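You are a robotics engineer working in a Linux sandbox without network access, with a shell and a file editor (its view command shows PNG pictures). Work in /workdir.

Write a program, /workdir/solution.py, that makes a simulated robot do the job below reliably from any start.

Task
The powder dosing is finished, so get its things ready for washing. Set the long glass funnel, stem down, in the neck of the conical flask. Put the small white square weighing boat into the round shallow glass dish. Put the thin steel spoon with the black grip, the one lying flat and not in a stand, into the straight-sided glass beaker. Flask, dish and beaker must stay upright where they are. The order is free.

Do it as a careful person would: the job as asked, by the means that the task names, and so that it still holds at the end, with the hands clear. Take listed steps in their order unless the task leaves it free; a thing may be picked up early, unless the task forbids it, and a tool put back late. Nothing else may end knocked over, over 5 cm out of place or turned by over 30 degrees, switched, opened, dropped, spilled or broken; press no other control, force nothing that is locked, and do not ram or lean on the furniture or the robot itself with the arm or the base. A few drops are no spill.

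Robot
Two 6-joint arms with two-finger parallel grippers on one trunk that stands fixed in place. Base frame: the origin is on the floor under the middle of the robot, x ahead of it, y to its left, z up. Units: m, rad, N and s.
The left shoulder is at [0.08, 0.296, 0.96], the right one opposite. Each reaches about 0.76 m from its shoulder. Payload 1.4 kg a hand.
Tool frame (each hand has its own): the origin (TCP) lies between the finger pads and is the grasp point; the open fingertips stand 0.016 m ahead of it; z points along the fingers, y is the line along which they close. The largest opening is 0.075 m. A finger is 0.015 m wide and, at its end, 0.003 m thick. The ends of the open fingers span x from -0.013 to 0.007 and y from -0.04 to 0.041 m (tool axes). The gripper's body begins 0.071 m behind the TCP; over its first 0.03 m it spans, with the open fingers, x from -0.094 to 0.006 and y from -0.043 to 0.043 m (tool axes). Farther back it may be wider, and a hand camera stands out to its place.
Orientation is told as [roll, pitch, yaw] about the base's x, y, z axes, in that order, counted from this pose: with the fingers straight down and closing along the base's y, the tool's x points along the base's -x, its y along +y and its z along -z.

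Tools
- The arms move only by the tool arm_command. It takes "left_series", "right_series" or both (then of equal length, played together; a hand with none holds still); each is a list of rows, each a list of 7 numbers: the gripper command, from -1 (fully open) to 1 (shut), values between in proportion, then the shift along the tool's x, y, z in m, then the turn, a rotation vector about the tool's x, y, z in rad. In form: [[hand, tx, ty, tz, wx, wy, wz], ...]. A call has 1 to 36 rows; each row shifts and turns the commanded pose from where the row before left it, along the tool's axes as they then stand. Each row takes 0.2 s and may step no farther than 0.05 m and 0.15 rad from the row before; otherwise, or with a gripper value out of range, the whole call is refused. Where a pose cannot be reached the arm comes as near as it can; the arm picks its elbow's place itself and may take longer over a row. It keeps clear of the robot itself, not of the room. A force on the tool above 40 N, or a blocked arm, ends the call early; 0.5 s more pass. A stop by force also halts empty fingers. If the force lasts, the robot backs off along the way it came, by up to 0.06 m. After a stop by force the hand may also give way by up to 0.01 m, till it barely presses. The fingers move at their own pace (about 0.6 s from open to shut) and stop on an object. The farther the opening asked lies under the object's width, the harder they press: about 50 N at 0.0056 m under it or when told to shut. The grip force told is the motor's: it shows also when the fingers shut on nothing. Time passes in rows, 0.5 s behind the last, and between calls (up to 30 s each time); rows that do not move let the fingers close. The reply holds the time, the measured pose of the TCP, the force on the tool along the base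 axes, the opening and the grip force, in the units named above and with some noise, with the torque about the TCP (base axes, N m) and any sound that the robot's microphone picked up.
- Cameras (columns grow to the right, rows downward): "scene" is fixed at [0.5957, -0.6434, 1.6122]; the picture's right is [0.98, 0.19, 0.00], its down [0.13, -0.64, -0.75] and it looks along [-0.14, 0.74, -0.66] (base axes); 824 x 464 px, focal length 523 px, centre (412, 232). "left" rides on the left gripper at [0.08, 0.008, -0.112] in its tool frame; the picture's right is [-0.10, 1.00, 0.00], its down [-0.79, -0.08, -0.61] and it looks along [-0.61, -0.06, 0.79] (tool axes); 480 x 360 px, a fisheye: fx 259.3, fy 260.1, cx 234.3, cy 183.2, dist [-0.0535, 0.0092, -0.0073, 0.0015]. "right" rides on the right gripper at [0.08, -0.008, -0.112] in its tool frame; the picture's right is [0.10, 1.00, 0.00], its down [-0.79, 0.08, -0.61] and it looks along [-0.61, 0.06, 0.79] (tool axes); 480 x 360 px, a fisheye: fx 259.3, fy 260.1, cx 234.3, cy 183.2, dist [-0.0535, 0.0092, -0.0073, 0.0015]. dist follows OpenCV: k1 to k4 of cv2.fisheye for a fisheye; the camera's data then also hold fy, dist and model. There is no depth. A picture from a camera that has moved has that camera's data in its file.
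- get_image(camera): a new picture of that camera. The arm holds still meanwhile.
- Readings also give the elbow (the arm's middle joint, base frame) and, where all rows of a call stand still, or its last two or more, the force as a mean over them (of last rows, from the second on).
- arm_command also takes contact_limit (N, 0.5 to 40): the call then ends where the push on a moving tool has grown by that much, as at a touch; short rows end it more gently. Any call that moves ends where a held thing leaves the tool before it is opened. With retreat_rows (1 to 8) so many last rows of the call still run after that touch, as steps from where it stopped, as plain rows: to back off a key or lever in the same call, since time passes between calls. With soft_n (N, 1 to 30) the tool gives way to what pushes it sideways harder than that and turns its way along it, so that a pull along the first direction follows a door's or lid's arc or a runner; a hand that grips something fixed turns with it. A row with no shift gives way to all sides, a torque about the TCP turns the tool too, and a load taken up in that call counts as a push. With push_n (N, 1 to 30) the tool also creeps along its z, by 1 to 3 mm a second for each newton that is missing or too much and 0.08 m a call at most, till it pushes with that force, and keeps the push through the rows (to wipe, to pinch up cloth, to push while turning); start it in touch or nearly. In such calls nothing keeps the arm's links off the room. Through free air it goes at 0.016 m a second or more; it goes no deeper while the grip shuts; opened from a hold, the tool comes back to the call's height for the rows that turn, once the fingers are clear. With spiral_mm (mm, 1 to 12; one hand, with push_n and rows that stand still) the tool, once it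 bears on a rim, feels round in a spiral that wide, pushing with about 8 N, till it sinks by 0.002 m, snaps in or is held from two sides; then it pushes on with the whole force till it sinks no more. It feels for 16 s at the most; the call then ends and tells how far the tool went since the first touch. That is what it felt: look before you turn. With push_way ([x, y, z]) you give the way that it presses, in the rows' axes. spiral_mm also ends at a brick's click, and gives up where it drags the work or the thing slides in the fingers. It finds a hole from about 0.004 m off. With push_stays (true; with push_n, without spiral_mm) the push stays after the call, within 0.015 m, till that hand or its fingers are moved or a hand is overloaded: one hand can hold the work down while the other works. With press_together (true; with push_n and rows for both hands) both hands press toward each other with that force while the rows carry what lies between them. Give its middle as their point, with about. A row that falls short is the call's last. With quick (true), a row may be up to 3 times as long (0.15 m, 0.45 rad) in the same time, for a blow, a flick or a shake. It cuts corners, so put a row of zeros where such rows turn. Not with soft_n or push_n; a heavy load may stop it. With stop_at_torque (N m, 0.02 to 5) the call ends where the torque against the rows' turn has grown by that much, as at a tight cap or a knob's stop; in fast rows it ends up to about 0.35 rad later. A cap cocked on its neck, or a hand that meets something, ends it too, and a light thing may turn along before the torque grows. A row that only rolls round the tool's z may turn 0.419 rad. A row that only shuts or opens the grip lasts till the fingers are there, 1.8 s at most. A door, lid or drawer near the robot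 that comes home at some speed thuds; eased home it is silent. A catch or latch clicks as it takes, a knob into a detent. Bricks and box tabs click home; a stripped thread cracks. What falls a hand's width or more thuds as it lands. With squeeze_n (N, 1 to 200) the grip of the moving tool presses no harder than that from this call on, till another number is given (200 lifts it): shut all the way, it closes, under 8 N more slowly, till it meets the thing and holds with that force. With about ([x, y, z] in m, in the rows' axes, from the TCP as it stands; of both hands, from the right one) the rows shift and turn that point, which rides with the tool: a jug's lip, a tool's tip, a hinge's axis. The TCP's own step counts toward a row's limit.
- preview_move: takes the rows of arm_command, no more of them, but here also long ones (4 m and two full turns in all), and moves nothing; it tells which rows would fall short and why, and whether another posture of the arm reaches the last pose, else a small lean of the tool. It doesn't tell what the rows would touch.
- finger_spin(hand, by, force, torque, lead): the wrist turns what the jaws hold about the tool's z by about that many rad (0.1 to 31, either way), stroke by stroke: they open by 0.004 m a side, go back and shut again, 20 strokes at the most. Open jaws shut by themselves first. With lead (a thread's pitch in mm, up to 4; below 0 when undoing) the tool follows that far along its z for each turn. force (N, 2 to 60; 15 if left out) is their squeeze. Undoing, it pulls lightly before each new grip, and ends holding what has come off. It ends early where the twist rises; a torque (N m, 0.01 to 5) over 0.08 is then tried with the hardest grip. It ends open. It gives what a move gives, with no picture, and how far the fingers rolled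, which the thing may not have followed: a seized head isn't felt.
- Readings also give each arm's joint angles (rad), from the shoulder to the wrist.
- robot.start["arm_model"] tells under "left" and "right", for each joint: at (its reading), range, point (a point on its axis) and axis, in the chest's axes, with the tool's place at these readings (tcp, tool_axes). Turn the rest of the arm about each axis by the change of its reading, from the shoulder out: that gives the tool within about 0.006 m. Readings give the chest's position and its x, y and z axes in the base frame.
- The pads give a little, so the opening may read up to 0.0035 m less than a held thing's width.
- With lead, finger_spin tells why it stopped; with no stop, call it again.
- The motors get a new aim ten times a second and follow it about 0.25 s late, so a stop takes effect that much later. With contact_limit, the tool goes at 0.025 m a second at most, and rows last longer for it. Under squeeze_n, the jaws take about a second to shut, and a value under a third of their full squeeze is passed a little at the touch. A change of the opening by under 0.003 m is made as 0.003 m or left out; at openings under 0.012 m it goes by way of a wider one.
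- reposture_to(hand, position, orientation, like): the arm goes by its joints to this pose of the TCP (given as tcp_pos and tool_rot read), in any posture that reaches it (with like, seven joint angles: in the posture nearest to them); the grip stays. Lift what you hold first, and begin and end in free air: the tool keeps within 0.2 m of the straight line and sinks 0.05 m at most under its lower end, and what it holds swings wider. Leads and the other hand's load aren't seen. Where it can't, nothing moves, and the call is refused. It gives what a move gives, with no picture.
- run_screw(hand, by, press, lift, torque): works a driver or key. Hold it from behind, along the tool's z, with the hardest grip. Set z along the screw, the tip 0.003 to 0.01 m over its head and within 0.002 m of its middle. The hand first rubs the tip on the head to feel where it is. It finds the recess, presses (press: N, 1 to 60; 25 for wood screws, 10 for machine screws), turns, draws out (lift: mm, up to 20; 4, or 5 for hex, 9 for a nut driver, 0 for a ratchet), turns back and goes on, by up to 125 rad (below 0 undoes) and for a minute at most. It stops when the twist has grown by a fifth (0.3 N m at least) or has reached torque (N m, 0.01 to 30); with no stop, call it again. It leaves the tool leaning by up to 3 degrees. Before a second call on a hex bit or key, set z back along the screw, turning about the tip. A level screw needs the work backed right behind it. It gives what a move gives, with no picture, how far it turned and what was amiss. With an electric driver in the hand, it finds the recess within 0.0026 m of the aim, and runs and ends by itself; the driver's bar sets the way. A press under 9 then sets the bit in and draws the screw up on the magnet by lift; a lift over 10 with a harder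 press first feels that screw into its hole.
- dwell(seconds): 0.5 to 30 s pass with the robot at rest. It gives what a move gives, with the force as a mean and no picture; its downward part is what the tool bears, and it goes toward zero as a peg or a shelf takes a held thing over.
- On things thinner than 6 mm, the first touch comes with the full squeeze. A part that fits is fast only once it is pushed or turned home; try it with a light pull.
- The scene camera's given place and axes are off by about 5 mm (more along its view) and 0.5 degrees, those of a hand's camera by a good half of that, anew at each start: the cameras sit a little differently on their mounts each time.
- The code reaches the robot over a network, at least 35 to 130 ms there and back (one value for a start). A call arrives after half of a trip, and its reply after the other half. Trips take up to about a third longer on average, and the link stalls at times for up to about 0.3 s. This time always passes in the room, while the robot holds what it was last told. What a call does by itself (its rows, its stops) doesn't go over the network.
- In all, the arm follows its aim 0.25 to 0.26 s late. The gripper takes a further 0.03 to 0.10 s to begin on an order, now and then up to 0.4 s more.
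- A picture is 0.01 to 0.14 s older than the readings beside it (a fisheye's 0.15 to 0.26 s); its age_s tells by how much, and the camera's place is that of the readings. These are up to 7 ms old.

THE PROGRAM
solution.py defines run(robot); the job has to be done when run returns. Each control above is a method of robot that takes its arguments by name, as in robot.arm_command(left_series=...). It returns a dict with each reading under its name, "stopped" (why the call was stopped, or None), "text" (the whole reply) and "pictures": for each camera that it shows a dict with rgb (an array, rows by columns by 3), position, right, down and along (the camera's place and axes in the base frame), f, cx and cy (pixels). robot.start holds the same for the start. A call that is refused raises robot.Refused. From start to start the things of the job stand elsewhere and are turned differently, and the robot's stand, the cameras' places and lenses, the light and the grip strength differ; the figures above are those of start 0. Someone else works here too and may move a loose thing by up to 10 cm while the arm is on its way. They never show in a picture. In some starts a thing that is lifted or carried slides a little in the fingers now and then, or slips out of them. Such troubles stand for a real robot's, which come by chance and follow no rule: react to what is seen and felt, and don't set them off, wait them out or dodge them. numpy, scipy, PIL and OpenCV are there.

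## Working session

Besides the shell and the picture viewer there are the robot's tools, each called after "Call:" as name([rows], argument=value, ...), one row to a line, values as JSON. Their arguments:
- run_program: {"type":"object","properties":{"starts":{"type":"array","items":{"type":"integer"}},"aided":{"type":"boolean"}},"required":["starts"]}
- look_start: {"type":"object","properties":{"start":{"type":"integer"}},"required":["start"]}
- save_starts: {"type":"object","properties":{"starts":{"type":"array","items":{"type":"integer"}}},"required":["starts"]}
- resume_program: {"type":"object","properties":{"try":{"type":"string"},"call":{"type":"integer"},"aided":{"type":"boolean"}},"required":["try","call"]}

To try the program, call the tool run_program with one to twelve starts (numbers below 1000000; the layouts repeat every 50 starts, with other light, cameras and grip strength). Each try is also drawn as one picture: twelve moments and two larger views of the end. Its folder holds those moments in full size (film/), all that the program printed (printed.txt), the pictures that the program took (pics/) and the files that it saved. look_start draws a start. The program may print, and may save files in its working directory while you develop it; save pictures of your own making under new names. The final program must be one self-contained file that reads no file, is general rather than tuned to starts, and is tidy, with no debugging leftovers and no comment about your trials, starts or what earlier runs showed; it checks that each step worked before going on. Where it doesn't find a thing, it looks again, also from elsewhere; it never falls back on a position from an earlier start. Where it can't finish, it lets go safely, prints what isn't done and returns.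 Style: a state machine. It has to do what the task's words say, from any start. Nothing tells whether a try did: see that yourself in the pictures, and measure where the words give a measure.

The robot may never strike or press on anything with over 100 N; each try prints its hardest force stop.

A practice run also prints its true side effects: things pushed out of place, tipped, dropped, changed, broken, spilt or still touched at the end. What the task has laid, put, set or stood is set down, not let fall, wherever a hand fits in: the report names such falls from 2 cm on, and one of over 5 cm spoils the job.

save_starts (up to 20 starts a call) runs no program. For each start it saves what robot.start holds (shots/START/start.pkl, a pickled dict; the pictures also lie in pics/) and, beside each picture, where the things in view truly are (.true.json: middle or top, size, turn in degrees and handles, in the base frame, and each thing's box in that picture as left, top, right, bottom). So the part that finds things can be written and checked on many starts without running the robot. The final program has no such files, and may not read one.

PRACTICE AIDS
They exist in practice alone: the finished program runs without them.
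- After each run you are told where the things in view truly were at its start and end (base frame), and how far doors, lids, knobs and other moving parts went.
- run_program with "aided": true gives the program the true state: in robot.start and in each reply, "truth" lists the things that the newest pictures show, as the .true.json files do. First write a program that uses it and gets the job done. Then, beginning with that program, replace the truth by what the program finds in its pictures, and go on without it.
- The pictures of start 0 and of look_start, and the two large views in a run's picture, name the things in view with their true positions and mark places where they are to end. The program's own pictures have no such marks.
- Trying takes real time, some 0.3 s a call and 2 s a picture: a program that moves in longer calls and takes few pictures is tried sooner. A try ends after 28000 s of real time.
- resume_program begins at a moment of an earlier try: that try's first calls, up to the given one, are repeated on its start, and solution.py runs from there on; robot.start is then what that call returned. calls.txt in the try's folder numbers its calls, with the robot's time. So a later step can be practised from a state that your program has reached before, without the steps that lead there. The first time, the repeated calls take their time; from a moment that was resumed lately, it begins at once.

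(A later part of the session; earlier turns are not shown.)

```bash
cd /workdir; cat parts/p0_head.py parts/p1_robot.py
```

```text
"""Gets the powder dosing things ready for washing.

The funnel goes stem down into the flask, the weighing boat into the dish and the spoon into
the beaker. Things are found by matching their outlines in the pictures, the same outlines tell
where the hands truly are, and every move is checked for reach and clearance before it is made.
"""
import collections
import contextlib
import copy
import enum
import itertools

import cv2
import numpy as np
from scipy.spatial.transform import Rotation

BENCH = 0.91                                  # height of the bench top
UP = np.array([0.0, 0.0, 1.0])
SIDE = {"left": 1, "right": -1}
DEG = np.pi / 180


# ---------------------------------------------------------------------------------- geometry

def turn(vector):
    """Rotation matrices of rotation vectors (any leading shape)."""
    vector = np.asarray(vector, float)
    return Rotation.from_rotvec(vector.reshape(-1, 3)).as_matrix().reshape(vector.shape + (3,))


def turn_of(matrix):
    return Rotation.from_matrix(matrix).as_rotvec()


def spin(axis, angle):
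    """Rotation matrices about base axis 0, 1 or 2."""
    angle = np.asarray(angle, float)
    i, j = (axis + 1) % 3, (axis + 2) % 3
    out = np.zeros(angle.shape + (3, 3))
    out[..., axis, axis] = 1
    out[..., i, i] = out[..., j, j] = np.cos(angle)
    out[..., j, i] = np.sin(angle)
    out[..., i, j] = -out[..., j, i]
    return out


def apply(matrix, vector):
    return np.einsum("...ij,...j->...i", matrix, vector)


def unit(vector):
    return vector / (np.linalg.norm(vector, axis=-1, keepdims=True) + 1e-12)


def compose(a, b):
    """Poses are pairs (position, rotation); this is pose b, given in frame a."""
    return a[0] + apply(a[1], b[0]), a[1] @ b[1]


def inverse(a):
    back = np.swapaxes(a[1], -1, -2)
    return -apply(back, a[0]), back


def shifted(pose, by):
    return pose[0] + by, pose[1]


def twisted(pose, twist):
    """The pose moved by twist[:3] and turned about its own origin by twist[3:] (base axes)."""
    return pose[0] + twist[..., :3], turn(twist[..., 3:]) @ pose[1]


def twist_between(a, b):
    return np.r_[b[0] - a[0], turn_of(b[1] @ a[1].T)]


def differs(a, b, shift, angle):
    twist = twist_between(a, b)
    return np.linalg.norm(twist[:3]) > shift or np.linalg.norm(twist[3:]) > angle


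def spread(shift, angle):
    """Uncertainty of a pose, as a twist of standard deviations."""
    return np.r_[np.broadcast_to(shift, 3), np.broadcast_to(angle, 3)]


# --------------------------------------------------------------------------- the robot's body

FINGERS_DOWN = np.diag([-1.0, 1.0, -1.0])
UPPER_ARM, FOREARM = np.array([0, 0, 0.264]), np.array([-0.06, 0, 0.245])
WRIST, HAND = np.array([0, 0, 0.074]), np.array([0.044, 0, 0.1664])
JOINT_LOW = np.array([-1.3, -1.536, 0.38, -1.536, -1.536, -2.059])
JOINT_HIGH = np.array([1.3, 2.059, 3.054, 1.536, 1.536, 2.059])
OPEN = 0.075


def tool_axes(yaw, tilt, roll=0.0):
    """Fingers down, then rolled about x, swung forward by tilt and turned by yaw."""
    return spin(2, yaw) @ spin(0, roll) @ spin(1, -np.asarray(tilt)) @ FINGERS_DOWN


def arm_root(hand):
    return np.array([0.06, 0.3 * SIDE[hand], 0.96])


def links(hand, joints):
    """Frames of upper arm, forearm, wrist and tool, for joint angles of any leading shape."""
    q = np.moveaxis(joints, -1, 0)
    swing = spin(2, q[0])
    upper = arm_root(hand) + 0.02 * swing[..., 0], swing @ spin(1, q[1])
    fore = compose(upper, (UPPER_ARM, spin(1, q[2])))
    wrist = compose(fore, (FOREARM, spin(1, q[3])))
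    roll = compose(wrist, (WRIST, spin(0, q[4]) @ spin(2, q[5])))
    return upper, fore, wrist, compose(roll, (HAND, np.eye(3)))


def joints_for(hand, pose):
    """Joint angles of tool poses, and how far these lie inside the arm's reach (m; < 0: beyond)."""
    pivot = pose[0] - apply(pose[1], HAND) - arm_root(hand)
    swing = np.arctan2(pivot[..., 1], pivot[..., 0])
    m = spin(2, -swing) @ pose[1]
    pitch = (np.arctan2(m[..., 0, 2], m[..., 2, 2]) + 1) % (2 * np.pi) - 1
    out = np.hypot(pivot[..., 0], pivot[..., 1]) - 0.02 - WRIST[2] * np.sin(pitch)
    up = pivot[..., 2] - WRIST[2] * np.cos(pitch)
    a, b, span = UPPER_ARM[2], np.linalg.norm(FOREARM), np.hypot(out, up)
    bend = np.arccos(np.clip((span ** 2 - a * a - b * b) / (2 * a * b), -1, 1))
    shoulder = np.arctan2(out, up) - np.arctan2(b * np.sin(bend), a + b * np.cos(bend))
    elbow = bend + np.arctan2(-FOREARM[0], FOREARM[2])
    joints = np.stack([swing, shoulder, elbow, pitch - shoulder - elbow,
                       -np.arcsin(np.clip(m[..., 1, 2], -1, 1)), np.arctan2(m[..., 1, 0], m[..., 1, 1])], -1)
    return joints, a + b - span


def joint_room(joints):
    """How far the joints are from their limits, as a length at the hand."""
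    return 0.15 * np.minimum(joints - JOINT_LOW, JOINT_HIGH - joints).min(-1)


def beads(start, end, count):
    """Balls (x, y, z, radius) in a row."""
    return np.linspace(start, end, count)


def hand_balls(hand, opening):
    """The gripper with its camera, as balls in the tool frame."""
    o, y = opening / 2, 0.008 * SIDE[hand]
    half = np.vstack([
        [[0.001, o + 0.002, 0.013, 0.003], [0.004, o + 0.002, 0.006, 0.003], [-0.005, o + 0.002, 0.006, 0.003]],
        beads([0.003, o + 0.003, -0.002, 0.004], [-0.002, o + 0.016, -0.056, 0.009], 6),
        beads([-0.010, o + 0.003, -0.002, 0.004], [-0.050, o + 0.012, -0.058, 0.012], 5),
        beads([-0.002, o + 0.016, -0.062, 0.011], [-0.083, o + 0.016, -0.062, 0.011], 6),
        beads([-0.006, 0.031, -0.084, 0.016], [-0.082, 0.031, -0.084, 0.016], 4)])
    return np.vstack([half, half * [1, -1, 1, 1],
                      beads([-0.009, 0, -0.085, 0.016], [-0.079, 0, -0.085, 0.016], 3),
                      beads([-0.044, 0, -0.11, 0.034], [-0.044, 0, -0.166, 0.034], 3),
                      beads([-0.005, 0, -0.125, 0.01], [0.068, y, -0.122, 0.01], 5),
                      [[0.087, y, -0.121, 0.017]]])


LINK_BALLS = (beads([0, 0, 0.08, 0.05], [0, 0, 0.264, 0.05], 5),
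              beads([-0.05, 0, 0.02, 0.046], [-0.06, 0, 0.245, 0.04], 7),
              np.array([[-0.025, 0, 0.02, 0.034], [0.022, 0, 0.04, 0.032], [-0.06, 0, 0.074, 0.044]]))


def placed(pose, balls):
    centres = balls[:, :3] @ np.swapaxes(pose[1], -1, -2) + pose[0][..., None, :]
    return np.concatenate([centres, np.broadcast_to(balls[:, 3:], centres.shape[:-1] + (1,))], -1)
```

```bash
cd /workdir; cat parts/p2_vision.py
```

```text
# ------------------------------------------------------------------------ outlines of things

LINE, STEP, SHINE = 0, 1, 2      # a dark line; an edge that is darker to its left; a bright line
FUNNEL_STEM, FUNNEL_CONE = 0.142, 0.094
SPOON_GRIP = np.array([0.014, 0.016, 0.0125])             # half sizes
SPOON_LENGTH = 0.1115                                     # from the grip's middle to the bowl's end
FLASK_HEIGHT, BEAKER_HEIGHT = 0.145, 0.095


def ring(radius, height, count, kind):
    angle = (np.arange(count) + 0.5) * 2 * np.pi / count
    c, s = np.cos(angle), np.sin(angle)
    points = np.stack([radius * c, radius * s, height + 0 * c], -1)
    return points, np.stack([-s, c, 0 * c], -1), kind, 1.0


def flanks(eye, low, high, count):
    """Both silhouette lines of a cone between two (radius, height) pairs, as seen from eye."""
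    share = np.tile((np.arange(count) + 0.5) / count, 2)
    radius, height = low[0] + share * (high[0] - low[0]), low[1] + share * (high[1] - low[1])
    slope = (high[0] - low[0]) / (high[1] - low[1])
    x, y, z = (eye[..., k, None] for k in range(3))
    cosine = (low[0] + slope * (z - low[1])) / np.hypot(x, y)
    angle = np.arctan2(y, x) + np.repeat([1, -1], count) * np.arccos(np.clip(cosine, -1, 1))
    c, s = np.cos(angle), np.sin(angle)
    points = np.stack([radius * c, radius * s, height + 0 * c], -1)
    return points, np.stack([slope * c, slope * s, 1 + 0 * c], -1), LINE, np.abs(cosine) < 0.95


def block(eye, half, count):
    """The edges of a dark box that lie on its silhouette, as seen from eye."""
    parts = []
    for along, sign_a, sign_b in itertools.product(range(3), (1, -1), (1, -1)):
        a, b = (along + 1) % 3, (along + 2) % 3
        points = np.zeros((count, 3))
        points[:, along] = half[along] * 1.7 * ((np.arange(count) + 0.5) / count - 0.5)
        points[:, a], points[:, b] = sign_a * half[a], sign_b * half[b]
        way = (sign_a * eye[..., a] > half[a]) * 1.0 - (sign_b * eye[..., b] > half[b])
        tangent = (way * sign_a * sign_b)[..., None, None] * np.eye(3)[along]
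        parts.append((points, tangent, STEP, np.abs(way)[..., None]))
    return parts


def square(half, height, count, kind):
    run = ((np.arange(count) + 0.5) / count - 0.5) * 1.6 * half
    side = np.stack([half + 0 * run, run, height + 0 * run], -1)
    quarters = spin(2, np.arange(4) * np.pi / 2)
    return [(side @ q.T, q[:, 1] * (-1 if kind == STEP else 1), kind, 1.0) for q in quarters]


FINGER_EDGE = np.array([[-0.042, 0.0375, -0.0375], [-0.0254, 0.0375, -0.0125], [-0.0154, 0.0375, 0.003],
                        [-0.0039, 0.0375, 0.0146], [0.006, 0.039, 0.0184], [0.006, 0.042, 0.003],
                        [0.006, 0.0446, -0.012], [0.006, 0.0526, -0.031], [0.006, 0.0608, -0.0507],
                        [0.006, 0.0613, -0.059]])


def gripper_edges():
    """The silhouette of the open fingers as their own camera sees it."""
    parts = []
    for side in (1, -1):
        for a, b, count in zip(FINGER_EDGE, FINGER_EDGE[1:], (6, 4, 3, 2, 3, 3, 4, 4, 2)):
            points = (a + np.outer((np.arange(count) + 0.5) / count, b - a)) * [1, side, 1]
            parts.append((points, -side * unit(b - a) * [1, side, 1], STEP, 1.0))
    return parts


def outline(name, eye):
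    """Points, tangents, kinds and weights of a thing's visible curves, in its own frame."""
    if name == "dish":
        parts = [ring(0.043, 0.0128, 48, LINE)]
    elif name == "beaker":
        parts = [ring(0.0345, 0.095, 40, LINE), flanks(eye, (0.0323, 0.01), (0.0323, 0.08), 8),
                 ring(0.0346, 0.002, 16, STEP)]
    elif name == "flask":
        parts = [ring(0.017, 0.1434, 24, LINE), flanks(eye, (0.0151, 0.108), (0.0151, 0.135), 3),
                 flanks(eye, (0.0384, 0.008), (0.0151, 0.107), 10), ring(0.0416, 0.002, 24, STEP)]
    elif name == "funnel":
        parts = [ring(0.0442, 0.0932, 36, LINE), flanks(eye, (0.0045, 0.0), (0.0407, 0.09), 12),
                 flanks(eye, (0.0039, -FUNNEL_STEM), (0.0039, 0.0), 14)]
    elif name == "boat":
        parts = square(0.0236, 0.01, 6, STEP) + square(0.0218, 0.01, 6, SHINE)
    elif name == "upturned boat":
        parts = square(0.0195, 0.01, 12, STEP)
    elif name == "gripper":
        parts = gripper_edges()
    else:
        rod = np.outer(np.linspace(-0.105, -0.02, 14), UP)
        half = [0.0119, 0.0154, 0.011] if name == "spoon" else [0.0154, 0.0119, 0.011]
        clear = np.linalg.norm(np.cross(rod, unit(eye[..., None, :] - rod)), axis=-1) > 0.014      # of the grip
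        parts = block(eye, np.array(half), 4) + [(rod, UP, LINE, clear)]
    shapes = [eye.shape[:-1] + (part[0].shape[-2],) for part in parts]
    points, tangents = (np.concatenate([np.broadcast_to(part[k], shape + (3,))
                                        for part, shape in zip(parts, shapes)], -2) for k in (0, 1))
    kinds = np.concatenate([np.full(shape[-1], part[2]) for part, shape in zip(parts, shapes)])
    weights = np.concatenate([np.broadcast_to(part[3], shape) for part, shape in zip(parts, shapes)], -1)
    return points, tangents, kinds, weights * 1.0


# How things rest on the bench: outline, height and tilt of their frame. All but the first follow a fall.
POSTURES = {"boat": (("boat", 0.0, 0), ("upturned boat", 0.0, 0)),
            "spoon": (("spoon", SPOON_GRIP[0], 90), ("spoon on edge", SPOON_GRIP[1], 90),
                      ("spoon", 0.0145, 130), ("spoon", SPOON_GRIP[2], 180)),
            "funnel": (("funnel", 0.0285, 80),),
            **{name: ((name, 0.0, 0),) for name in ("dish", "beaker", "flask")}}
UNLIKELY = {"upturned boat": 0.08}                        # the lead in merit that a rare outline needs


def resting(posture, x, y, yaw):
    """Poses of a thing on the bench; a funnel or spoon that lies has its z along yaw."""
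    x, y, yaw = np.broadcast_arrays(x, y, yaw)
    return np.stack([x, y, BENCH + posture[1] + 0 * x], -1), spin(2, yaw) @ spin(1, posture[2] * DEG)


def yaw_of(pose):
    return np.arctan2(-pose[1][0, 1], pose[1][1, 1])


# ---------------------------------------------------------------------------------- pictures

class Belief:
    """All unknowns as one Gaussian; each is a deviation in units of its first spread."""

    def __init__(self):
        self.mean, self.covariance = np.zeros(0), np.zeros((0, 0))

    def claim(self, count):
        slots = np.arange(count) + len(self.mean)
        self.mean, self.covariance = np.pad(self.mean, (0, count)), np.pad(self.covariance, (0, count))
        self.forget(slots)
        return slots

    def forget(self, slots, kept=0.0):
        """Lets these unknowns take new values, which keep the given share of the old ones."""
        self.mean[slots] *= kept
        self.covariance[slots] *= kept
        self.covariance[:, slots] *= kept
        self.covariance[slots, slots] += 1 - kept ** 2

    def loosen(self, slots, by):
        self.covariance[slots, slots] += np.square(by)

    @contextlib.contextmanager
    def supposing(self):
        """What is taken in meanwhile is dropped again."""
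        saved = self.mean.copy(), self.covariance.copy()
        yield
        self.mean, self.covariance = saved

    def draws(self, slots, count, rng):
        """Random states in which these slots vary; the first one is the mean."""
        root = np.linalg.cholesky(self.covariance[np.ix_(slots, slots)] + 1e-12 * np.eye(len(slots)))
        states = np.tile(self.mean, (count, 1))
        states[1:, slots] += 1.2 * rng.normal(size=(count - 1, len(slots))) @ root.T
        return states

    def fit(self, pairs, start=None, windows=(3, 2.5, 2, 1.5, 1.5, 1), keep=False):
        """The state in which outlines and pictures of the (view, thing) pairs agree best, and
        how unlikely it was beforehand. With keep, the belief takes it in."""
        bodies = list({id(body): body for pair in pairs for body in pair}.values())
        slots = np.unique(np.concatenate([body.slots for body in bodies]))
        before = np.linalg.inv(self.covariance[np.ix_(slots, slots)])
        state = (self.mean if start is None else start).copy()
        nudges = np.zeros((len(slots) + 1, len(state)))
        nudges[1 + np.arange(len(slots)), slots] = 1e-4
        for window in windows:
            poses, twists = {}, {}
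            for body in bodies:
                p, r = body.pose_at(state + nudges)
                change = r[1:] @ r[0].T
                poses[id(body)] = p[0], r[0]
                twists[id(body)] = np.c_[p[1:] - p[0], change[:, 2, 1], change[:, 0, 2], change[:, 1, 0]].T / 1e-4
            normal, pull = before.copy(), before @ (self.mean - state)[slots]
            for view, thing in pairs:
                offsets, weights, slopes, points = view.offsets(thing.shape, poses[id(thing)], poses[id(view)], window)
                jacobian = sum(sign * np.hstack([slopes, np.cross(points - poses[id(body)][0], slopes)])
                               @ twists[id(body)] for body, sign in ((thing, 1), (view, -1)))
                normal += jacobian.T @ (jacobian * weights[:, None])
                pull += jacobian.T @ (weights * offsets)
            state[slots] += np.linalg.solve(normal, pull)
        step = (state - self.mean)[slots]
        if keep:
            gain = self.covariance[:, slots] @ before
            self.mean = self.mean + gain @ step
            self.covariance -= gain @ (self.covariance[np.ix_(slots, slots)] - np.linalg.inv(normal)) @ gain.T
            self.covariance = (self.covariance + self.covariance.T) / 2
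        return state, step @ before @ step


class Body:
    """Something with an uncertain pose: pose_at(states) depends on these slots of the state."""

    def __init__(self, name, slots, pose_at):
        self.name, self.shape, self.slots, self.pose_at = name, name, slots, pose_at


def camera_pose(picture):
    axes = np.array([picture["right"], picture["down"], picture["along"]], float).T
    return np.array(picture["position"], float), Rotation.from_matrix(axes).as_matrix()


class View(Body):
    """A picture with its line and edge maps; its pose is that of the camera."""

    WAYS = 12                                                       # orientations per half turn

    def __init__(self, picture, camera):
        super().__init__(camera.name, camera.slots, camera.pose_at)
        self.focal = np.array([picture["f"], picture.get("fy", picture["f"])])
        self.centre = np.array([picture["cx"], picture["cy"]]) - 0.5
        self.fisheye = picture["dist"] if picture.get("model") == "fisheye" else None
        self.gray = np.asarray(picture["rgb"], np.float32).mean(2)
        self.usable = np.zeros(self.gray.shape, np.uint8)
        self.usable[3:-3, 3:-3] = 1
        if self.fisheye is not None:
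            y, x = np.indices(self.gray.shape)
            rim = (cv2.blur(self.gray, (3, 3)) < 12) & (np.hypot(x - self.centre[0], y - self.centre[1]) > 220)
            self.usable[cv2.dilate(rim.astype(np.uint8), np.ones((11, 11))) > 0] = 0
        self.filter()

    def against(self, gray, usable):
        """This view without the fine detail that an earlier picture of the same fixed camera showed too."""
        view = copy.copy(self)
        view.usable = self.usable & usable
        gain = np.median(((self.gray + 1) / (gray + 1))[view.usable > 0])
        view.gray = np.maximum(self.gray - gain * (gray - cv2.GaussianBlur(gray, (0, 0), 6)), 0)
        view.filter(any_line=True)
        return view

    def filter(self, any_line=False):
        """Fills the maps [kind, orientation, row, column] of strength over the grain."""
        level = cv2.GaussianBlur(self.gray, (0, 0), 3) + 30
        bright = level > np.percentile(level, 55)
        y, x = np.mgrid[-6:7, -6:7].astype(np.float32)

        def responses(width, order):
            out = []
            for angle in np.arange(self.WAYS) * np.pi / self.WAYS:
                across = (x * np.cos(angle) + y * np.sin(angle)) / width
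                bell = np.exp(-0.5 * (across ** 2 + ((y * np.cos(angle) - x * np.sin(angle)) / 2) ** 2))
                kernel = bell * (across if order == 1 else across ** 2 - (bell * across ** 2).sum() / bell.sum())
                out.append(cv2.filter2D(self.gray, -1, kernel / np.abs(kernel).sum()) / level)
            out = np.array(out)
            return out / max(1.48 * np.median(np.abs(out[::3, bright])), 0.002)

        ridge, edge = responses(0.9, 2), responses(0.9, 1)
        dark = np.maximum(ridge - 0.4 * np.abs(edge), 0.3 * np.abs(edge))
        shine = -ridge - 0.2 * np.abs(edge)
        self.strength = np.empty((4 * self.WAYS,) + self.gray.shape, np.float16)
        self.evidence = np.empty(self.strength.shape, np.uint8)     # 127 stands for certainty
        for k, layer in enumerate(itertools.chain(np.maximum(dark, shine) if any_line else dark, edge, -edge, shine)):
            self.strength[k], self.evidence[k] = layer, 127.5 - 381 / (np.maximum(layer, 1) + 2)
        self.busy = np.maximum(self.evidence.max(0) / 127 - 0.25, 0)
        self.merits = {}

    def merit(self, slack):
        """Evidence over the clutter around it, for outlines that may lie slack pixels off."""
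        if slack not in self.merits:
            disc = cv2.getStructuringElement(cv2.MORPH_ELLIPSE, (2 * slack + 1, 2 * slack + 1))
            wide = np.array([cv2.dilate(layer, disc) for layer in self.evidence], np.int8)
            for a, b in ((0, 1), (1, 3), (3, 4)):
                group = wide[a * self.WAYS:b * self.WAYS]
                group -= np.rint(cv2.GaussianBlur(group.mean(0, np.float32), (0, 0), 4 + slack)).astype(np.int8)
            self.merits[slack] = wide
        return self.merits[slack]

    def project(self, points):
        """Pixels of points given in the camera's frame."""
        flat, depth = points[..., :2], points[..., 2]
        if self.fisheye is None:
            scale = 1 / np.maximum(depth, 1e-3)
        else:
            radius = np.hypot(flat[..., 0], flat[..., 1]) + 1e-9
            angle = np.arctan2(radius, depth)
            k, s = self.fisheye, np.minimum(angle, 1.3) ** 2
            scale = angle * (1 + s * (k[0] + s * (k[1] + s * (k[2] + s * k[3])))) / radius
        return flat * scale[..., None] * self.focal + self.centre

    def cell(self, pixels):
        rows, columns = self.gray.shape
        return (np.clip(pixels[..., 1] + 0.5, 0, rows - 1).astype(int),
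                np.clip(pixels[..., 0] + 0.5, 0, columns - 1).astype(int))

    def hide(self, balls, camera, margin):
        """Marks what lies behind (or around) these balls as not usable."""
        centres = (balls[:, :3] - camera[0]) @ camera[1]
        distance = np.linalg.norm(centres, axis=1)
        ahead = (centres[:, 2] > 0.3 * distance) & (distance > 0.03)
        radii = (balls[:, 3] + margin) / distance * self.focal[0]
        if self.fisheye is None:
            radii *= (distance / np.maximum(centres[:, 2], 1e-3)) ** 1.5
        for pixel, radius in zip(self.project(centres[ahead]), radii[ahead]):
            cv2.circle(self.usable, (int(pixel[0]), int(pixel[1])), int(radius + 2), 0, -1)

    def hide_hull(self, points, camera):
        inside = (points - camera[0]) @ camera[1]
        if inside[:, 2].min() > 0.01:
            hull = cv2.convexHull(self.project(inside).astype(np.int32))
            cv2.fillConvexPoly(self.usable, hull, 0)
            cv2.polylines(self.usable, [hull], True, 0, 5)

    def trace(self, name, seen, every=1):
        """Pixels, normals, map layers, weights and points of a thing at pose seen (camera frame)."""
        points, tangents, kinds, weights = outline(name, inverse(seen)[0])
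        back = np.swapaxes(seen[1], -1, -2)
        points = points[..., ::every, :] @ back + seen[0][..., None, :]
        pixels = self.project(points)
        way = self.project(points + 1e-3 * (tangents[..., ::every, :] @ back)) - pixels
        angle = np.arctan2(way[..., 0], -way[..., 1])
        sector = np.rint(angle * self.WAYS / np.pi).astype(int)
        kinds = kinds[::every]
        layers = np.array([0, 1, 3])[kinds] * self.WAYS + sector % (np.array([1, 2, 1])[kinds] * self.WAYS)
        return pixels, angle, layers, weights[..., ::every], points

    def match(self, name, pose, camera, slack=1, every=1):
        """Mean merit of a thing's outline at the poses, and the share of it that is in view."""
        pixels, _, layers, weights, _ = self.trace(name, compose(inverse(camera), pose), every)
        cell = self.cell(pixels)
        shown = weights * self.usable[cell]
        total = weights.sum(-1) + 1e-9
        return (self.merit(slack)[(layers,) + cell] * shown).sum(-1) / (127 * total), shown.sum(-1) / total

    def doubt(self, name, pose, camera):
        """What speaks against a find: a grip that is not black, no plain bench round a boat or dish."""
        seen = compose(inverse(camera), pose)

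        def cells(points):
            return self.cell(self.project(points @ np.swapaxes(seen[1], -1, -2) + seen[0][..., None, :]))

        if "spoon" in name:
            grip = self.gray[cells(np.vstack([np.eye(3), -np.eye(3)]) * 0.006)].mean(-1)
            bench = self.gray[cells(np.array(list(itertools.product([0.014], (-0.04, 0.04), (-0.08, -0.04, 0, 0.04)))))]
            return np.clip(1.5 * (grip / (np.sort(bench, -1)[..., -3] + 1) - 0.35), 0, 0.5)
        if name not in ("boat", "upturned boat", "dish"):
            return 0 * pose[0][..., 0]
        halo = 9 * np.linalg.norm(seen[0], axis=-1)[..., None, None] / self.focal[0]
        around = cells(ring(1, 0, 20, LINE)[0] * ((0.044 if name == "dish" else 0.031) + halo) + 0.005 * UP)
        inside = self.gray[cells(ring(0.008, 0.005, 4, LINE)[0])].mean(-1)
        unlike = np.abs(np.log((np.median(self.gray[around], -1) + 1) / (inside + 1)))
        clutter = np.sort(np.where(self.usable[around], self.busy[around], 0.15), -1)[..., :14].mean(-1)
        return 1.5 * clutter + np.clip(2 * (unlike - 0.12), 0, 0.5) + UNLIKELY.get(name, 0)

    def offsets(self, name, pose, camera, window):
        """How far the picture's curves lie beside the thing's outline, with weights and slopes."""
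        pixels, angle, layers, weights, points = self.trace(name, compose(inverse(camera), pose))
        normals = np.stack([np.cos(angle), np.sin(angle)], -1)
        steps = np.arange(-int(4 * window) - 2, int(4 * window) + 3) * 0.5
        rows, columns = self.gray.shape
        probe = np.clip(pixels[:, None] + steps[:, None] * normals[:, None], 0, (columns - 1.01, rows - 1.01))
        u, v = probe[..., 0].astype(int), probe[..., 1].astype(int)
        a, b = probe[..., 0] - u, probe[..., 1] - v
        layer, s = layers[:, None], self.strength
        profile = ((s[layer, v, u] * (1 - a) + s[layer, v, u + 1] * a) * (1 - b)
                   + (s[layer, v + 1, u] * (1 - a) + s[layer, v + 1, u + 1] * a) * b)
        before, here, after = profile[:, :-2], profile[:, 1:-1], profile[:, 2:]
        clear = np.maximum(here - 1, 0)
        peaks = (here >= before) * (here > after) * clear / (clear + 4) * np.exp(-0.5 * (steps[1:-1] / window) ** 2)
        best = np.arange(len(pixels)), peaks.argmax(1)
        bend = np.minimum(before[best] - 2 * here[best] + after[best], -1e-6)
        offsets = steps[1:-1][best[1]] + np.clip(0.25 * (before[best] - after[best]) / bend, -0.25, 0.25)
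        weights = weights * peaks[best] * self.usable[self.cell(pixels)]
        slopes = np.stack([((self.project(points + 1e-4 * axis) - pixels) * normals).sum(-1) / 1e-4
                           for axis in camera[1]], -1)
        return offsets, weights, slopes, points @ camera[1].T + camera[0]
```

```bash
cd /workdir; cat parts/p3_world.py
```

```text
# ---------------------------------------------------------------------- what the robot knows

NAMES = ("beaker", "funnel", "flask", "dish", "spoon", "boat")
VESSEL = {"boat": "dish", "spoon": "beaker", "funnel": "flask"}
BENCH_AREA = np.array([[0.33, -0.56], [0.9, 0.56]])
# The merit of an outline that confirms a thing at its place, and the merit that finds it anew.
SEEN = {"beaker": 0.22, "funnel": 0.22, "flask": 0.22, "dish": 0.27, "spoon": 0.38, "boat": 0.22, "gripper": 0.22}
SEEN_OFF_BENCH = {"funnel": 0.22, "spoon": 0.25, "boat": 0.22}
FOUND = {"beaker": 0.37, "funnel": 0.34, "flask": 0.34, "dish": 0.36, "spoon": 0.45, "boat": 0.34}
CLEARLY = 0.12                                # merit beyond SEEN that leaves no doubt
SLIP = {"boat": spread([0.001, 0, 0.001], [0, 3 * DEG, 0]),         # how each may slide in the fingers
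        "spoon": spread([0.005, 0, 0.005], [0, 14 * DEG, 0]), "funnel": spread([0.007, 0, 0.004], [0, 12 * DEG, 0])}


class Arm:
    """One arm: its readings and, by the belief's calibration, where it truly is."""

    ZEROS = 2 * DEG                                           # spreads: of the joints' zeros,
    SAG = 0.003                                               # of their give per N m,
    ROOT = spread(0.006, 0.3 * DEG)                           # of the arm's footing,
    PLAY = np.array([0.15, 0.15, 0.2, 0.3, 0.35, 0.35]) * DEG  # of the joints from stop to stop
    MOUNT = spread([0.003, 0.002, 0.0035], 0.3 * DEG)         # and of the camera on the hand

    def __init__(self, hand, belief, start):
        self.hand, self.belief = hand, belief
        self.slots, self.mount_slots = belief.claim(21), belief.claim(6)
        self.joints, self.opening = self.joints_in(start), start[hand + "_opening"]
        self.grip, self.lead = -1.0, np.zeros(6)              # as commanded: the fingers; the aim's lead on the joints
        self.mount = compose(inverse(links(hand, self.joints)[3]), camera_pose(start["pictures"][hand]))

    def joints_in(self, reading):
        q, s = reading[self.hand + "_joint angles"], -SIDE[self.hand]
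        return np.array([s * q[0], q[1], q[3], q[4], s * (q[5] - np.pi / 2), s * q[6]])

    def read(self, reading):
        joints = self.joints_in(reading)
        travel = np.linalg.norm(joints - self.joints)
        if travel > 0.004:
            self.belief.forget(self.slots[15:], 0.9 * np.exp(-travel / 0.7))
        self.joints, self.opening = joints, reading[self.hand + "_opening"]

    def joint_errors(self, joints, states):
        upper, fore, wrist, tool = links(self.hand, joints)
        s, e, w, h = (np.sum(point * spin(2, joints[..., 0])[..., 0], -1) for point in
                      (upper[0], fore[0], wrist[0], tool[0] - apply(tool[1], HAND - 0.05 * UP)))
        torques = 9.8 * np.stack([1.1 * e + 0.5 * w + 1.45 * h - 3.05 * s, 0.5 * w + 1.45 * h - 1.95 * e,
                                  1.2 * (h - w)], -1)
        v = states[..., self.slots]
        sag = (0.002 + self.SAG * v[..., 6:9]) * torques
        return self.ZEROS * v[..., :6] + self.PLAY * v[..., 15:] + sag @ np.eye(6)[1:4]

    def footing(self, states):
        root = arm_root(self.hand), np.eye(3)
        return compose(twisted(root, self.ROOT * states[..., self.slots[9:15]]), inverse(root))

    def frames(self, joints, states=None):
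        """True frames of the links for joint readings."""
        states = self.belief.mean if states is None else states
        footing = self.footing(states)
        return [compose(footing, frame) for frame in links(self.hand, joints + self.joint_errors(joints, states))]

    def pose_at(self, states):
        return self.frames(self.joints, states)[3]

    def pose(self):
        return self.pose_at(self.belief.mean)

    def mount_at(self, states):
        return twisted(self.mount, self.MOUNT * states[..., self.mount_slots])

    def camera(self):
        return Body(self.hand, np.r_[self.slots, self.mount_slots],
                    lambda states: compose(self.pose_at(states), self.mount_at(states)))

    def solve(self, pose):
        """Joint readings that truly put the tool at the poses, and the room left to the arm's limits (m)."""
        true, reach = joints_for(self.hand, compose(inverse(self.footing(self.belief.mean)), pose))
        joints = true - self.joint_errors(true - self.joint_errors(true, self.belief.mean), self.belief.mean)
        too_straight = np.maximum(0.45 - joints[..., 2:3], 0)         # an arm that is too short stops with its elbow bent
        return joints + too_straight * [0, -0.49, 1, -0.51, 0, 0], np.minimum(joint_room(joints), reach - 0.002)

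    def balls(self, joints, opening):
        frames = self.frames(joints)
        return np.concatenate([placed(frame, balls) for frame, balls in
                               zip(frames, LINK_BALLS + (hand_balls(self.hand, opening),))], -2)


class Thing(Body):
    """One of the job's things; it rests on the bench, or has a holder: a hand or a vessel."""

    def __init__(self, name, belief):
        super().__init__(name, belief.claim(6), None)
        self.own, self.belief, self.holder, self.doubt = self.slots, belief, None, None
        self.known, self.sought, self.fallen = False, True, False
        self.sightings = {}                         # merit beyond what is needed, in the newest pictures that can tell
        self.witnesses, self.evidence = set(), 0.0  # the cameras that have seen it where it was found; their last vote
        self.proven = False                         # whether they have left no doubt of it
        self.bed = self.backdrop = None             # its pose and the scene before it was taken up

    def pose(self):
        return self.pose_at(self.belief.mean)

    def seen(self, surplus=0.0):
        return any(merit >= surplus for merit in self.sightings.values())

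    def missed(self):
        return bool(self.sightings) and not self.seen()

    def vote(self):
        if self.sightings:
            self.evidence = sum(max(merit, -0.08) for merit in self.sightings.values())
        self.proven |= self.evidence > 2 * CLEARLY
        return self.evidence

    def rest(self, pose, shape, askew=False):
        """Puts the thing on the bench; askew, it may lean on something."""
        doubt = spread([0.02, 0.02, 0.004 * askew], np.array([12 * askew, 12 * askew, 10 * (self.name in VESSEL)]) * DEG)
        self.belief.forget(self.own)
        self.slots, self.doubt, self.holder, self.sightings = self.own, doubt, None, {}
        self.shape, self.known, self.witnesses, self.evidence, self.proven = shape, True, set(), 0.0, False
        self.pose_at = lambda states: twisted(pose, doubt * states[..., self.own])

    def attach(self, holder, seat, doubt, pivot=0.0):
        """Seats the thing in a holder; in doubt, it turns about the point of its z axis at pivot."""
        if self.holder is None:
            self.bed = self.pose()
        self.belief.forget(self.own)
        self.slots, self.doubt, self.holder, self.sightings = np.r_[self.own, holder.slots], doubt, holder, {}
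        seat, back = compose(seat, (pivot * UP, np.eye(3))), (-pivot * UP, np.eye(3))
        self.pose_at = lambda states: compose(holder.pose_at(states),
                                              compose(twisted(seat, doubt * states[..., self.own]), back))

    def lose(self):
        self.known, self.sought, self.holder, self.sightings, self.evidence = False, True, None, {}, 0.0

    def seat(self):
        return compose(inverse(self.holder.pose()), self.pose())

    def loosen(self, by):
        self.belief.loosen(self.own, np.divide(by, self.doubt, out=np.zeros(6), where=self.doubt > 0))


class World:
    """Keeps track of arms, cameras and things."""

    def __init__(self, robot):
        self.robot, self.belief, self.rng = robot, Belief(), np.random.default_rng(0)
        self.arms = {hand: Arm(hand, self.belief, robot.start) for hand in SIDE}
        self.things = {name: Thing(name, self.belief) for name in NAMES}
        self.trial = Thing("spoon", self.belief)
        slots, given = self.belief.claim(6), camera_pose(robot.start["pictures"]["scene"])
        doubt = spread(0.006, 0.45 * DEG)
        self.scene = Body("scene", slots, lambda states: twisted(given, doubt * states[..., slots]))

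    def load_of(self, arm):
        return next(((thing.name, thing.seat()) for thing in self.things.values() if thing.holder is arm), None)

    def calibrate_mount(self, arm, picture):
        """Finds how the camera sits on its hand from the open fingers in its picture."""
        view = View(picture, Body(arm.hand, arm.mount_slots, arm.mount_at))
        fingers = Body("gripper", arm.mount_slots, lambda states: twisted((np.zeros(3), np.eye(3)), 0 * states[..., :6]))
        merit, _, state = self.best_fit(view, fingers)
        if merit > SEEN["gripper"]:
            self.belief.fit([(view, fingers)], state, (1.5, 1), keep=True)

    def view(self, camera, picture):
        """The picture, with all that the robot's own body hides marked."""
        view = View(picture, self.scene if camera == "scene" else self.arms[camera].camera())
        eye = view.pose_at(self.belief.mean)
        for arm in self.arms.values():
            if arm.hand != camera:
                view.hide(arm.balls(arm.joints, arm.opening), eye, 0.004)
                continue
            mount = arm.mount_at(self.belief.mean)
            finger = np.vstack([FINGER_EDGE, [[-0.06, 0.0375, -0.06], [0.006, 0.0375, -0.06]]])
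            for side in (1, -1):
                view.hide_hull((finger + [0, (arm.opening - OPEN) / 2, 0]) * [1, side, 1], mount)
            view.hide_hull(np.array(list(itertools.product((-0.09, 0.008), (-0.052, 0.052), (-0.061, -0.07)))), mount)
        return view

    def best_fit(self, view, thing, count=1200):
        """The best match of a thing near its believed pose: merit, share in view and state."""
        states = self.belief.draws(np.union1d(view.slots, thing.slots), count, self.rng)
        rough = view.match(thing.shape, thing.pose_at(states), view.pose_at(states), 2, 2)[0]
        best = -np.inf, 0.0, 0.0, None
        for k in [0, *np.argsort(-rough)[:3]]:
            state, cost = self.belief.fit([(view, thing)], states[k])
            merit, share = view.match(thing.shape, thing.pose_at(state), view.pose_at(state))
            if merit - 0.004 * cost > best[0] and cost < 30:
                best = merit - 0.004 * cost, merit / max(share, 0.3), share, state
        return best[1:]

    def track(self, view, thing, surplus=0.0):
        """Takes in the view if it shows the thing about where it is believed to be; tells whether it did."""
        thing.sightings.pop(view.name, None)
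        if view.match(thing.shape, thing.pose(), view.pose_at(self.belief.mean))[1] < 0.25:
            return False
        fits, shape = {}, thing.shape
        for thing.shape in {shape} | {posture[0] for posture in POSTURES[thing.name] if thing.fallen}:
            fits[thing.shape] = self.best_fit(view, thing)
        best = max(sorted(fits), key=lambda each: fits[each][0] - UNLIKELY.get(each, 0))
        merit, share, state = fits[best]
        NOTE(view, thing, merit, share)
        merit -= (SEEN_OFF_BENCH if thing.holder else SEEN)[thing.name]
        thing.shape = best if merit >= surplus else shape
        if merit >= surplus:
            self.belief.fit([(view, thing)], state, (1.5, 1), keep=True)
            thing.witnesses.add(view.name)
            thing.sought &= len(thing.witnesses) < 2
        if merit >= surplus or merit < 0 and (share > 0.5 or state is None):
            thing.sightings[view.name] = merit
        return merit >= surplus

    def sweep(self, view, posture, area, yaws, bare=True):
        """The best place for a thing in this posture on this part of the bench, bare or not, with its merit."""
        shape, eye = posture[0], view.pose_at(self.belief.mean)
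        x, y = (grid.ravel() for grid in np.meshgrid(*(np.arange(a, b, 0.005) for a, b in area.T)))
        spots = (np.stack([x, y, BENCH + 0 * x], -1) - eye[0]) @ eye[1]
        inside = (spots[:, 2] > 0) & (np.abs(view.project(spots) - view.centre) < view.centre + 20).all(1)
        doubt = bare * view.doubt(shape, resting(posture, x, y, yaws[0]), eye)
        x, y, doubt = (values[inside & (doubt < 0.35)] for values in (x, y, doubt))
        rough = []
        for yaw, first in itertools.product(yaws, range(0, len(x), 4000)):
            part = slice(first, first + 4000)
            poses = resting(posture, x[part], y[part], yaw)
            merit = view.match(shape, poses, eye, 2 if view.name == "scene" else 3, 2)[0] - doubt[part]
            rough += [(merit[k], *poses[0][k, :2], yaw) for k in np.argsort(-merit)[:12]]
        tried, best = [], (0.0, None)
        for _, *place in sorted(rough, reverse=True):
            if len(tried) < 10 and all((np.abs(np.subtract(place, old)) > [0.008, 0.008, 0.15]).any() for old in tried):
                tried.append(place)
                self.trial.rest(resting(posture, *place), shape)
                state, cost = self.belief.fit([(view, self.trial)], windows=(4, 3, 2.5, 2, 1.5, 1))
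                pose, camera = self.trial.pose_at(state), view.pose_at(state)
                merit, share = view.match(shape, pose, camera)
                merit = merit / max(share, 0.75) - bare * view.doubt(shape, pose, camera) - 0.004 * cost
                if merit > best[0]:
                    best = merit, pose
        return best

    def search(self, view, thing):
        """The poses on the bench, with their outlines, at which this view may show the thing."""
        area, yaw = BENCH_AREA, 0.0
        if not thing.sought:
            area = np.clip(thing.pose()[0][:2] + [[-0.14], [0.14]], *BENCH_AREA)
            yaw = yaw_of(thing.pose())
        usable, eye = view.usable.copy(), view.pose_at(self.belief.mean)
        for other in self.things.values():
            if other is not thing and other.sightings.get(view.name, -1) >= 0:
                points = outline(other.shape, compose(inverse(other.pose()), eye)[0])[0]
                view.hide(placed(other.pose(), np.c_[points, np.full(len(points), 0.001)]), eye, 0)
        finds = []
        for posture in POSTURES[thing.name][:None if thing.fallen else 1]:
            lies = posture[2] % 180 > 0
            yaws = np.arange(0, 360, 5) if lies else np.arange(0, 90 if thing.name == "boat" else 180, 15)
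            near = (np.cos(yaws * DEG) > 0.97) | (not lies) | thing.fallen
            for some in filter(len, (yaws[near], yaws[~near]) if thing.name in VESSEL else [yaws[:1]]):
                merit, pose = self.sweep(view, posture, area, yaw + some * DEG)
                NOTE(view, thing, merit, -1 if merit > FOUND[thing.name] else -2)
                if merit > FOUND[thing.name]:
                    finds.append((pose, posture[0]))
                    break
        if thing.name == "boat" and thing.fallen and self.things["dish"].known:
            area = self.things["dish"].pose()[0][:2] + [[-0.03], [0.031]]
            merit, pose = self.sweep(view, POSTURES["boat"][0], area, np.arange(0, 90, 15) * DEG, False)
            NOTE(view, thing, merit, -1 if merit > FOUND[thing.name] else -2)
            finds += [(pose, "boat")] if merit > FOUND["boat"] else []
        view.usable = usable
        return finds

    def find(self, views, thing):
        """Searches for a thing that is unknown or may have left its place; all views vote on each find."""
        def settle(body, finder, pose, shape):
            dish, eye = self.things["dish"], finder.pose_at(self.belief.mean)[0]
            on_dish = thing.name == "boat" and dish.known and np.linalg.norm(pose[0] - dish.pose()[0]) < 0.07
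            body.rest(shifted(pose, 0.005 * on_dish * (eye - pose[0]) / (eye - pose[0])[2]), shape, on_dish)
            for view in sorted(views, key=lambda view: view is not finder):
                self.track(view, body)
            return body.vote()

        self.trial.name = thing.name
        enough = 0 if thing.seen(CLEARLY) and not thing.sought else CLEARLY
        best = thing.vote() + 0.14 if thing.known else -np.inf, None
        for view in views:
            if thing.sightings.get(view.name, -1 if thing.sought else 1) < enough:
                for find in self.search(view, thing):
                    with self.belief.supposing():
                        votes = settle(self.trial, view, *find)
                    if votes > best[0]:
                        best = votes, (view, *find)
        if best[1]:
            NOTE(best[1][0], thing, best[0], -3)
            settle(thing, *best[1])

    def study(self, pictures):
        """Takes in all that these pictures, taken together, show; returns the views."""
        views = [self.view(camera, picture) for camera, picture in pictures.items()]
        pairs = []
        for thing in sorted(self.things.values(), key=lambda thing: thing.holder is not None):
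            thing.sightings = {}
            if thing.known:
                thing.loosen(spread(0.0005, 0.25 * DEG))
                pairs += [(view.against(*thing.backdrop) if view.name == "scene" and thing.holder and thing.backdrop
                           else view, thing) for view in views        # a hand's camera can't tell how its load has slid
                          if thing.holder is not self.arms.get(view.name, False)]
        SHOWN = pairs
        for surplus in (CLEARLY, 0):
            pairs = [pair for pair in pairs if not self.track(*pair, surplus)]
        for view in views:
            if view.name in self.arms and not self.load_of(self.arms[view.name]):
                self.recalibrate(view)
        for view, thing in pairs:
            if thing.sightings.get(view.name, 0) < 0 and isinstance(thing.holder, Arm):
                thing.loosen(SLIP[thing.name])
                self.track(view, thing)
        for thing in self.things.values():
            if thing.sought or thing.holder is None:
                self.find(views, thing)
            thing.vote()
        SHOW(self, views, SHOWN)
        return views

    def recalibrate(self, view):
        """Takes back the trust in an arm whose camera shows the things all beside their places."""
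        def merits(states, *coarse):
            camera = view.pose_at(states)
            return np.array([view.match(thing.shape, thing.pose_at(states), camera, *coarse)[0] for thing in things])

        things = [thing for thing in self.things.values() if thing.holder is None and view.name in thing.sightings]
        if sum(thing.sightings[view.name] < 0 for thing in things) < 1 or len(things) < 2 \
                or sum(thing.sightings[view.name] > CLEARLY for thing in things) > len(things) / 2:
            return
        slots, pairs = self.arms[view.name].slots, [(view, thing) for thing in things]
        before = merits(self.belief.mean)
        with self.belief.supposing():
            self.belief.loosen(slots, 0.8)
            states = self.belief.draws(slots, 4000, self.rng)
            fits = [self.belief.fit(pairs, states[k])[0] for k in np.argsort(-merits(states, 3, 2).sum(0))[:5]]
        state = max(fits, key=lambda state: merits(state).sum())
        gains = np.sort(merits(state) - before)
        NOTE(view, things[0], gains.sum(), -5)
        if gains.sum() > 0.3 and gains[-2] > 0.08 and gains[0] > -0.03:
            NOTE(view, things[0], gains.sum(), -4)
            self.belief.loosen(slots, 0.8)
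            self.belief.fit(pairs, state, (1.5, 1), keep=True)
            for thing in things:
                self.track(view, thing)


def NOTE(*a): pass
def SHOW(*a): pass
```

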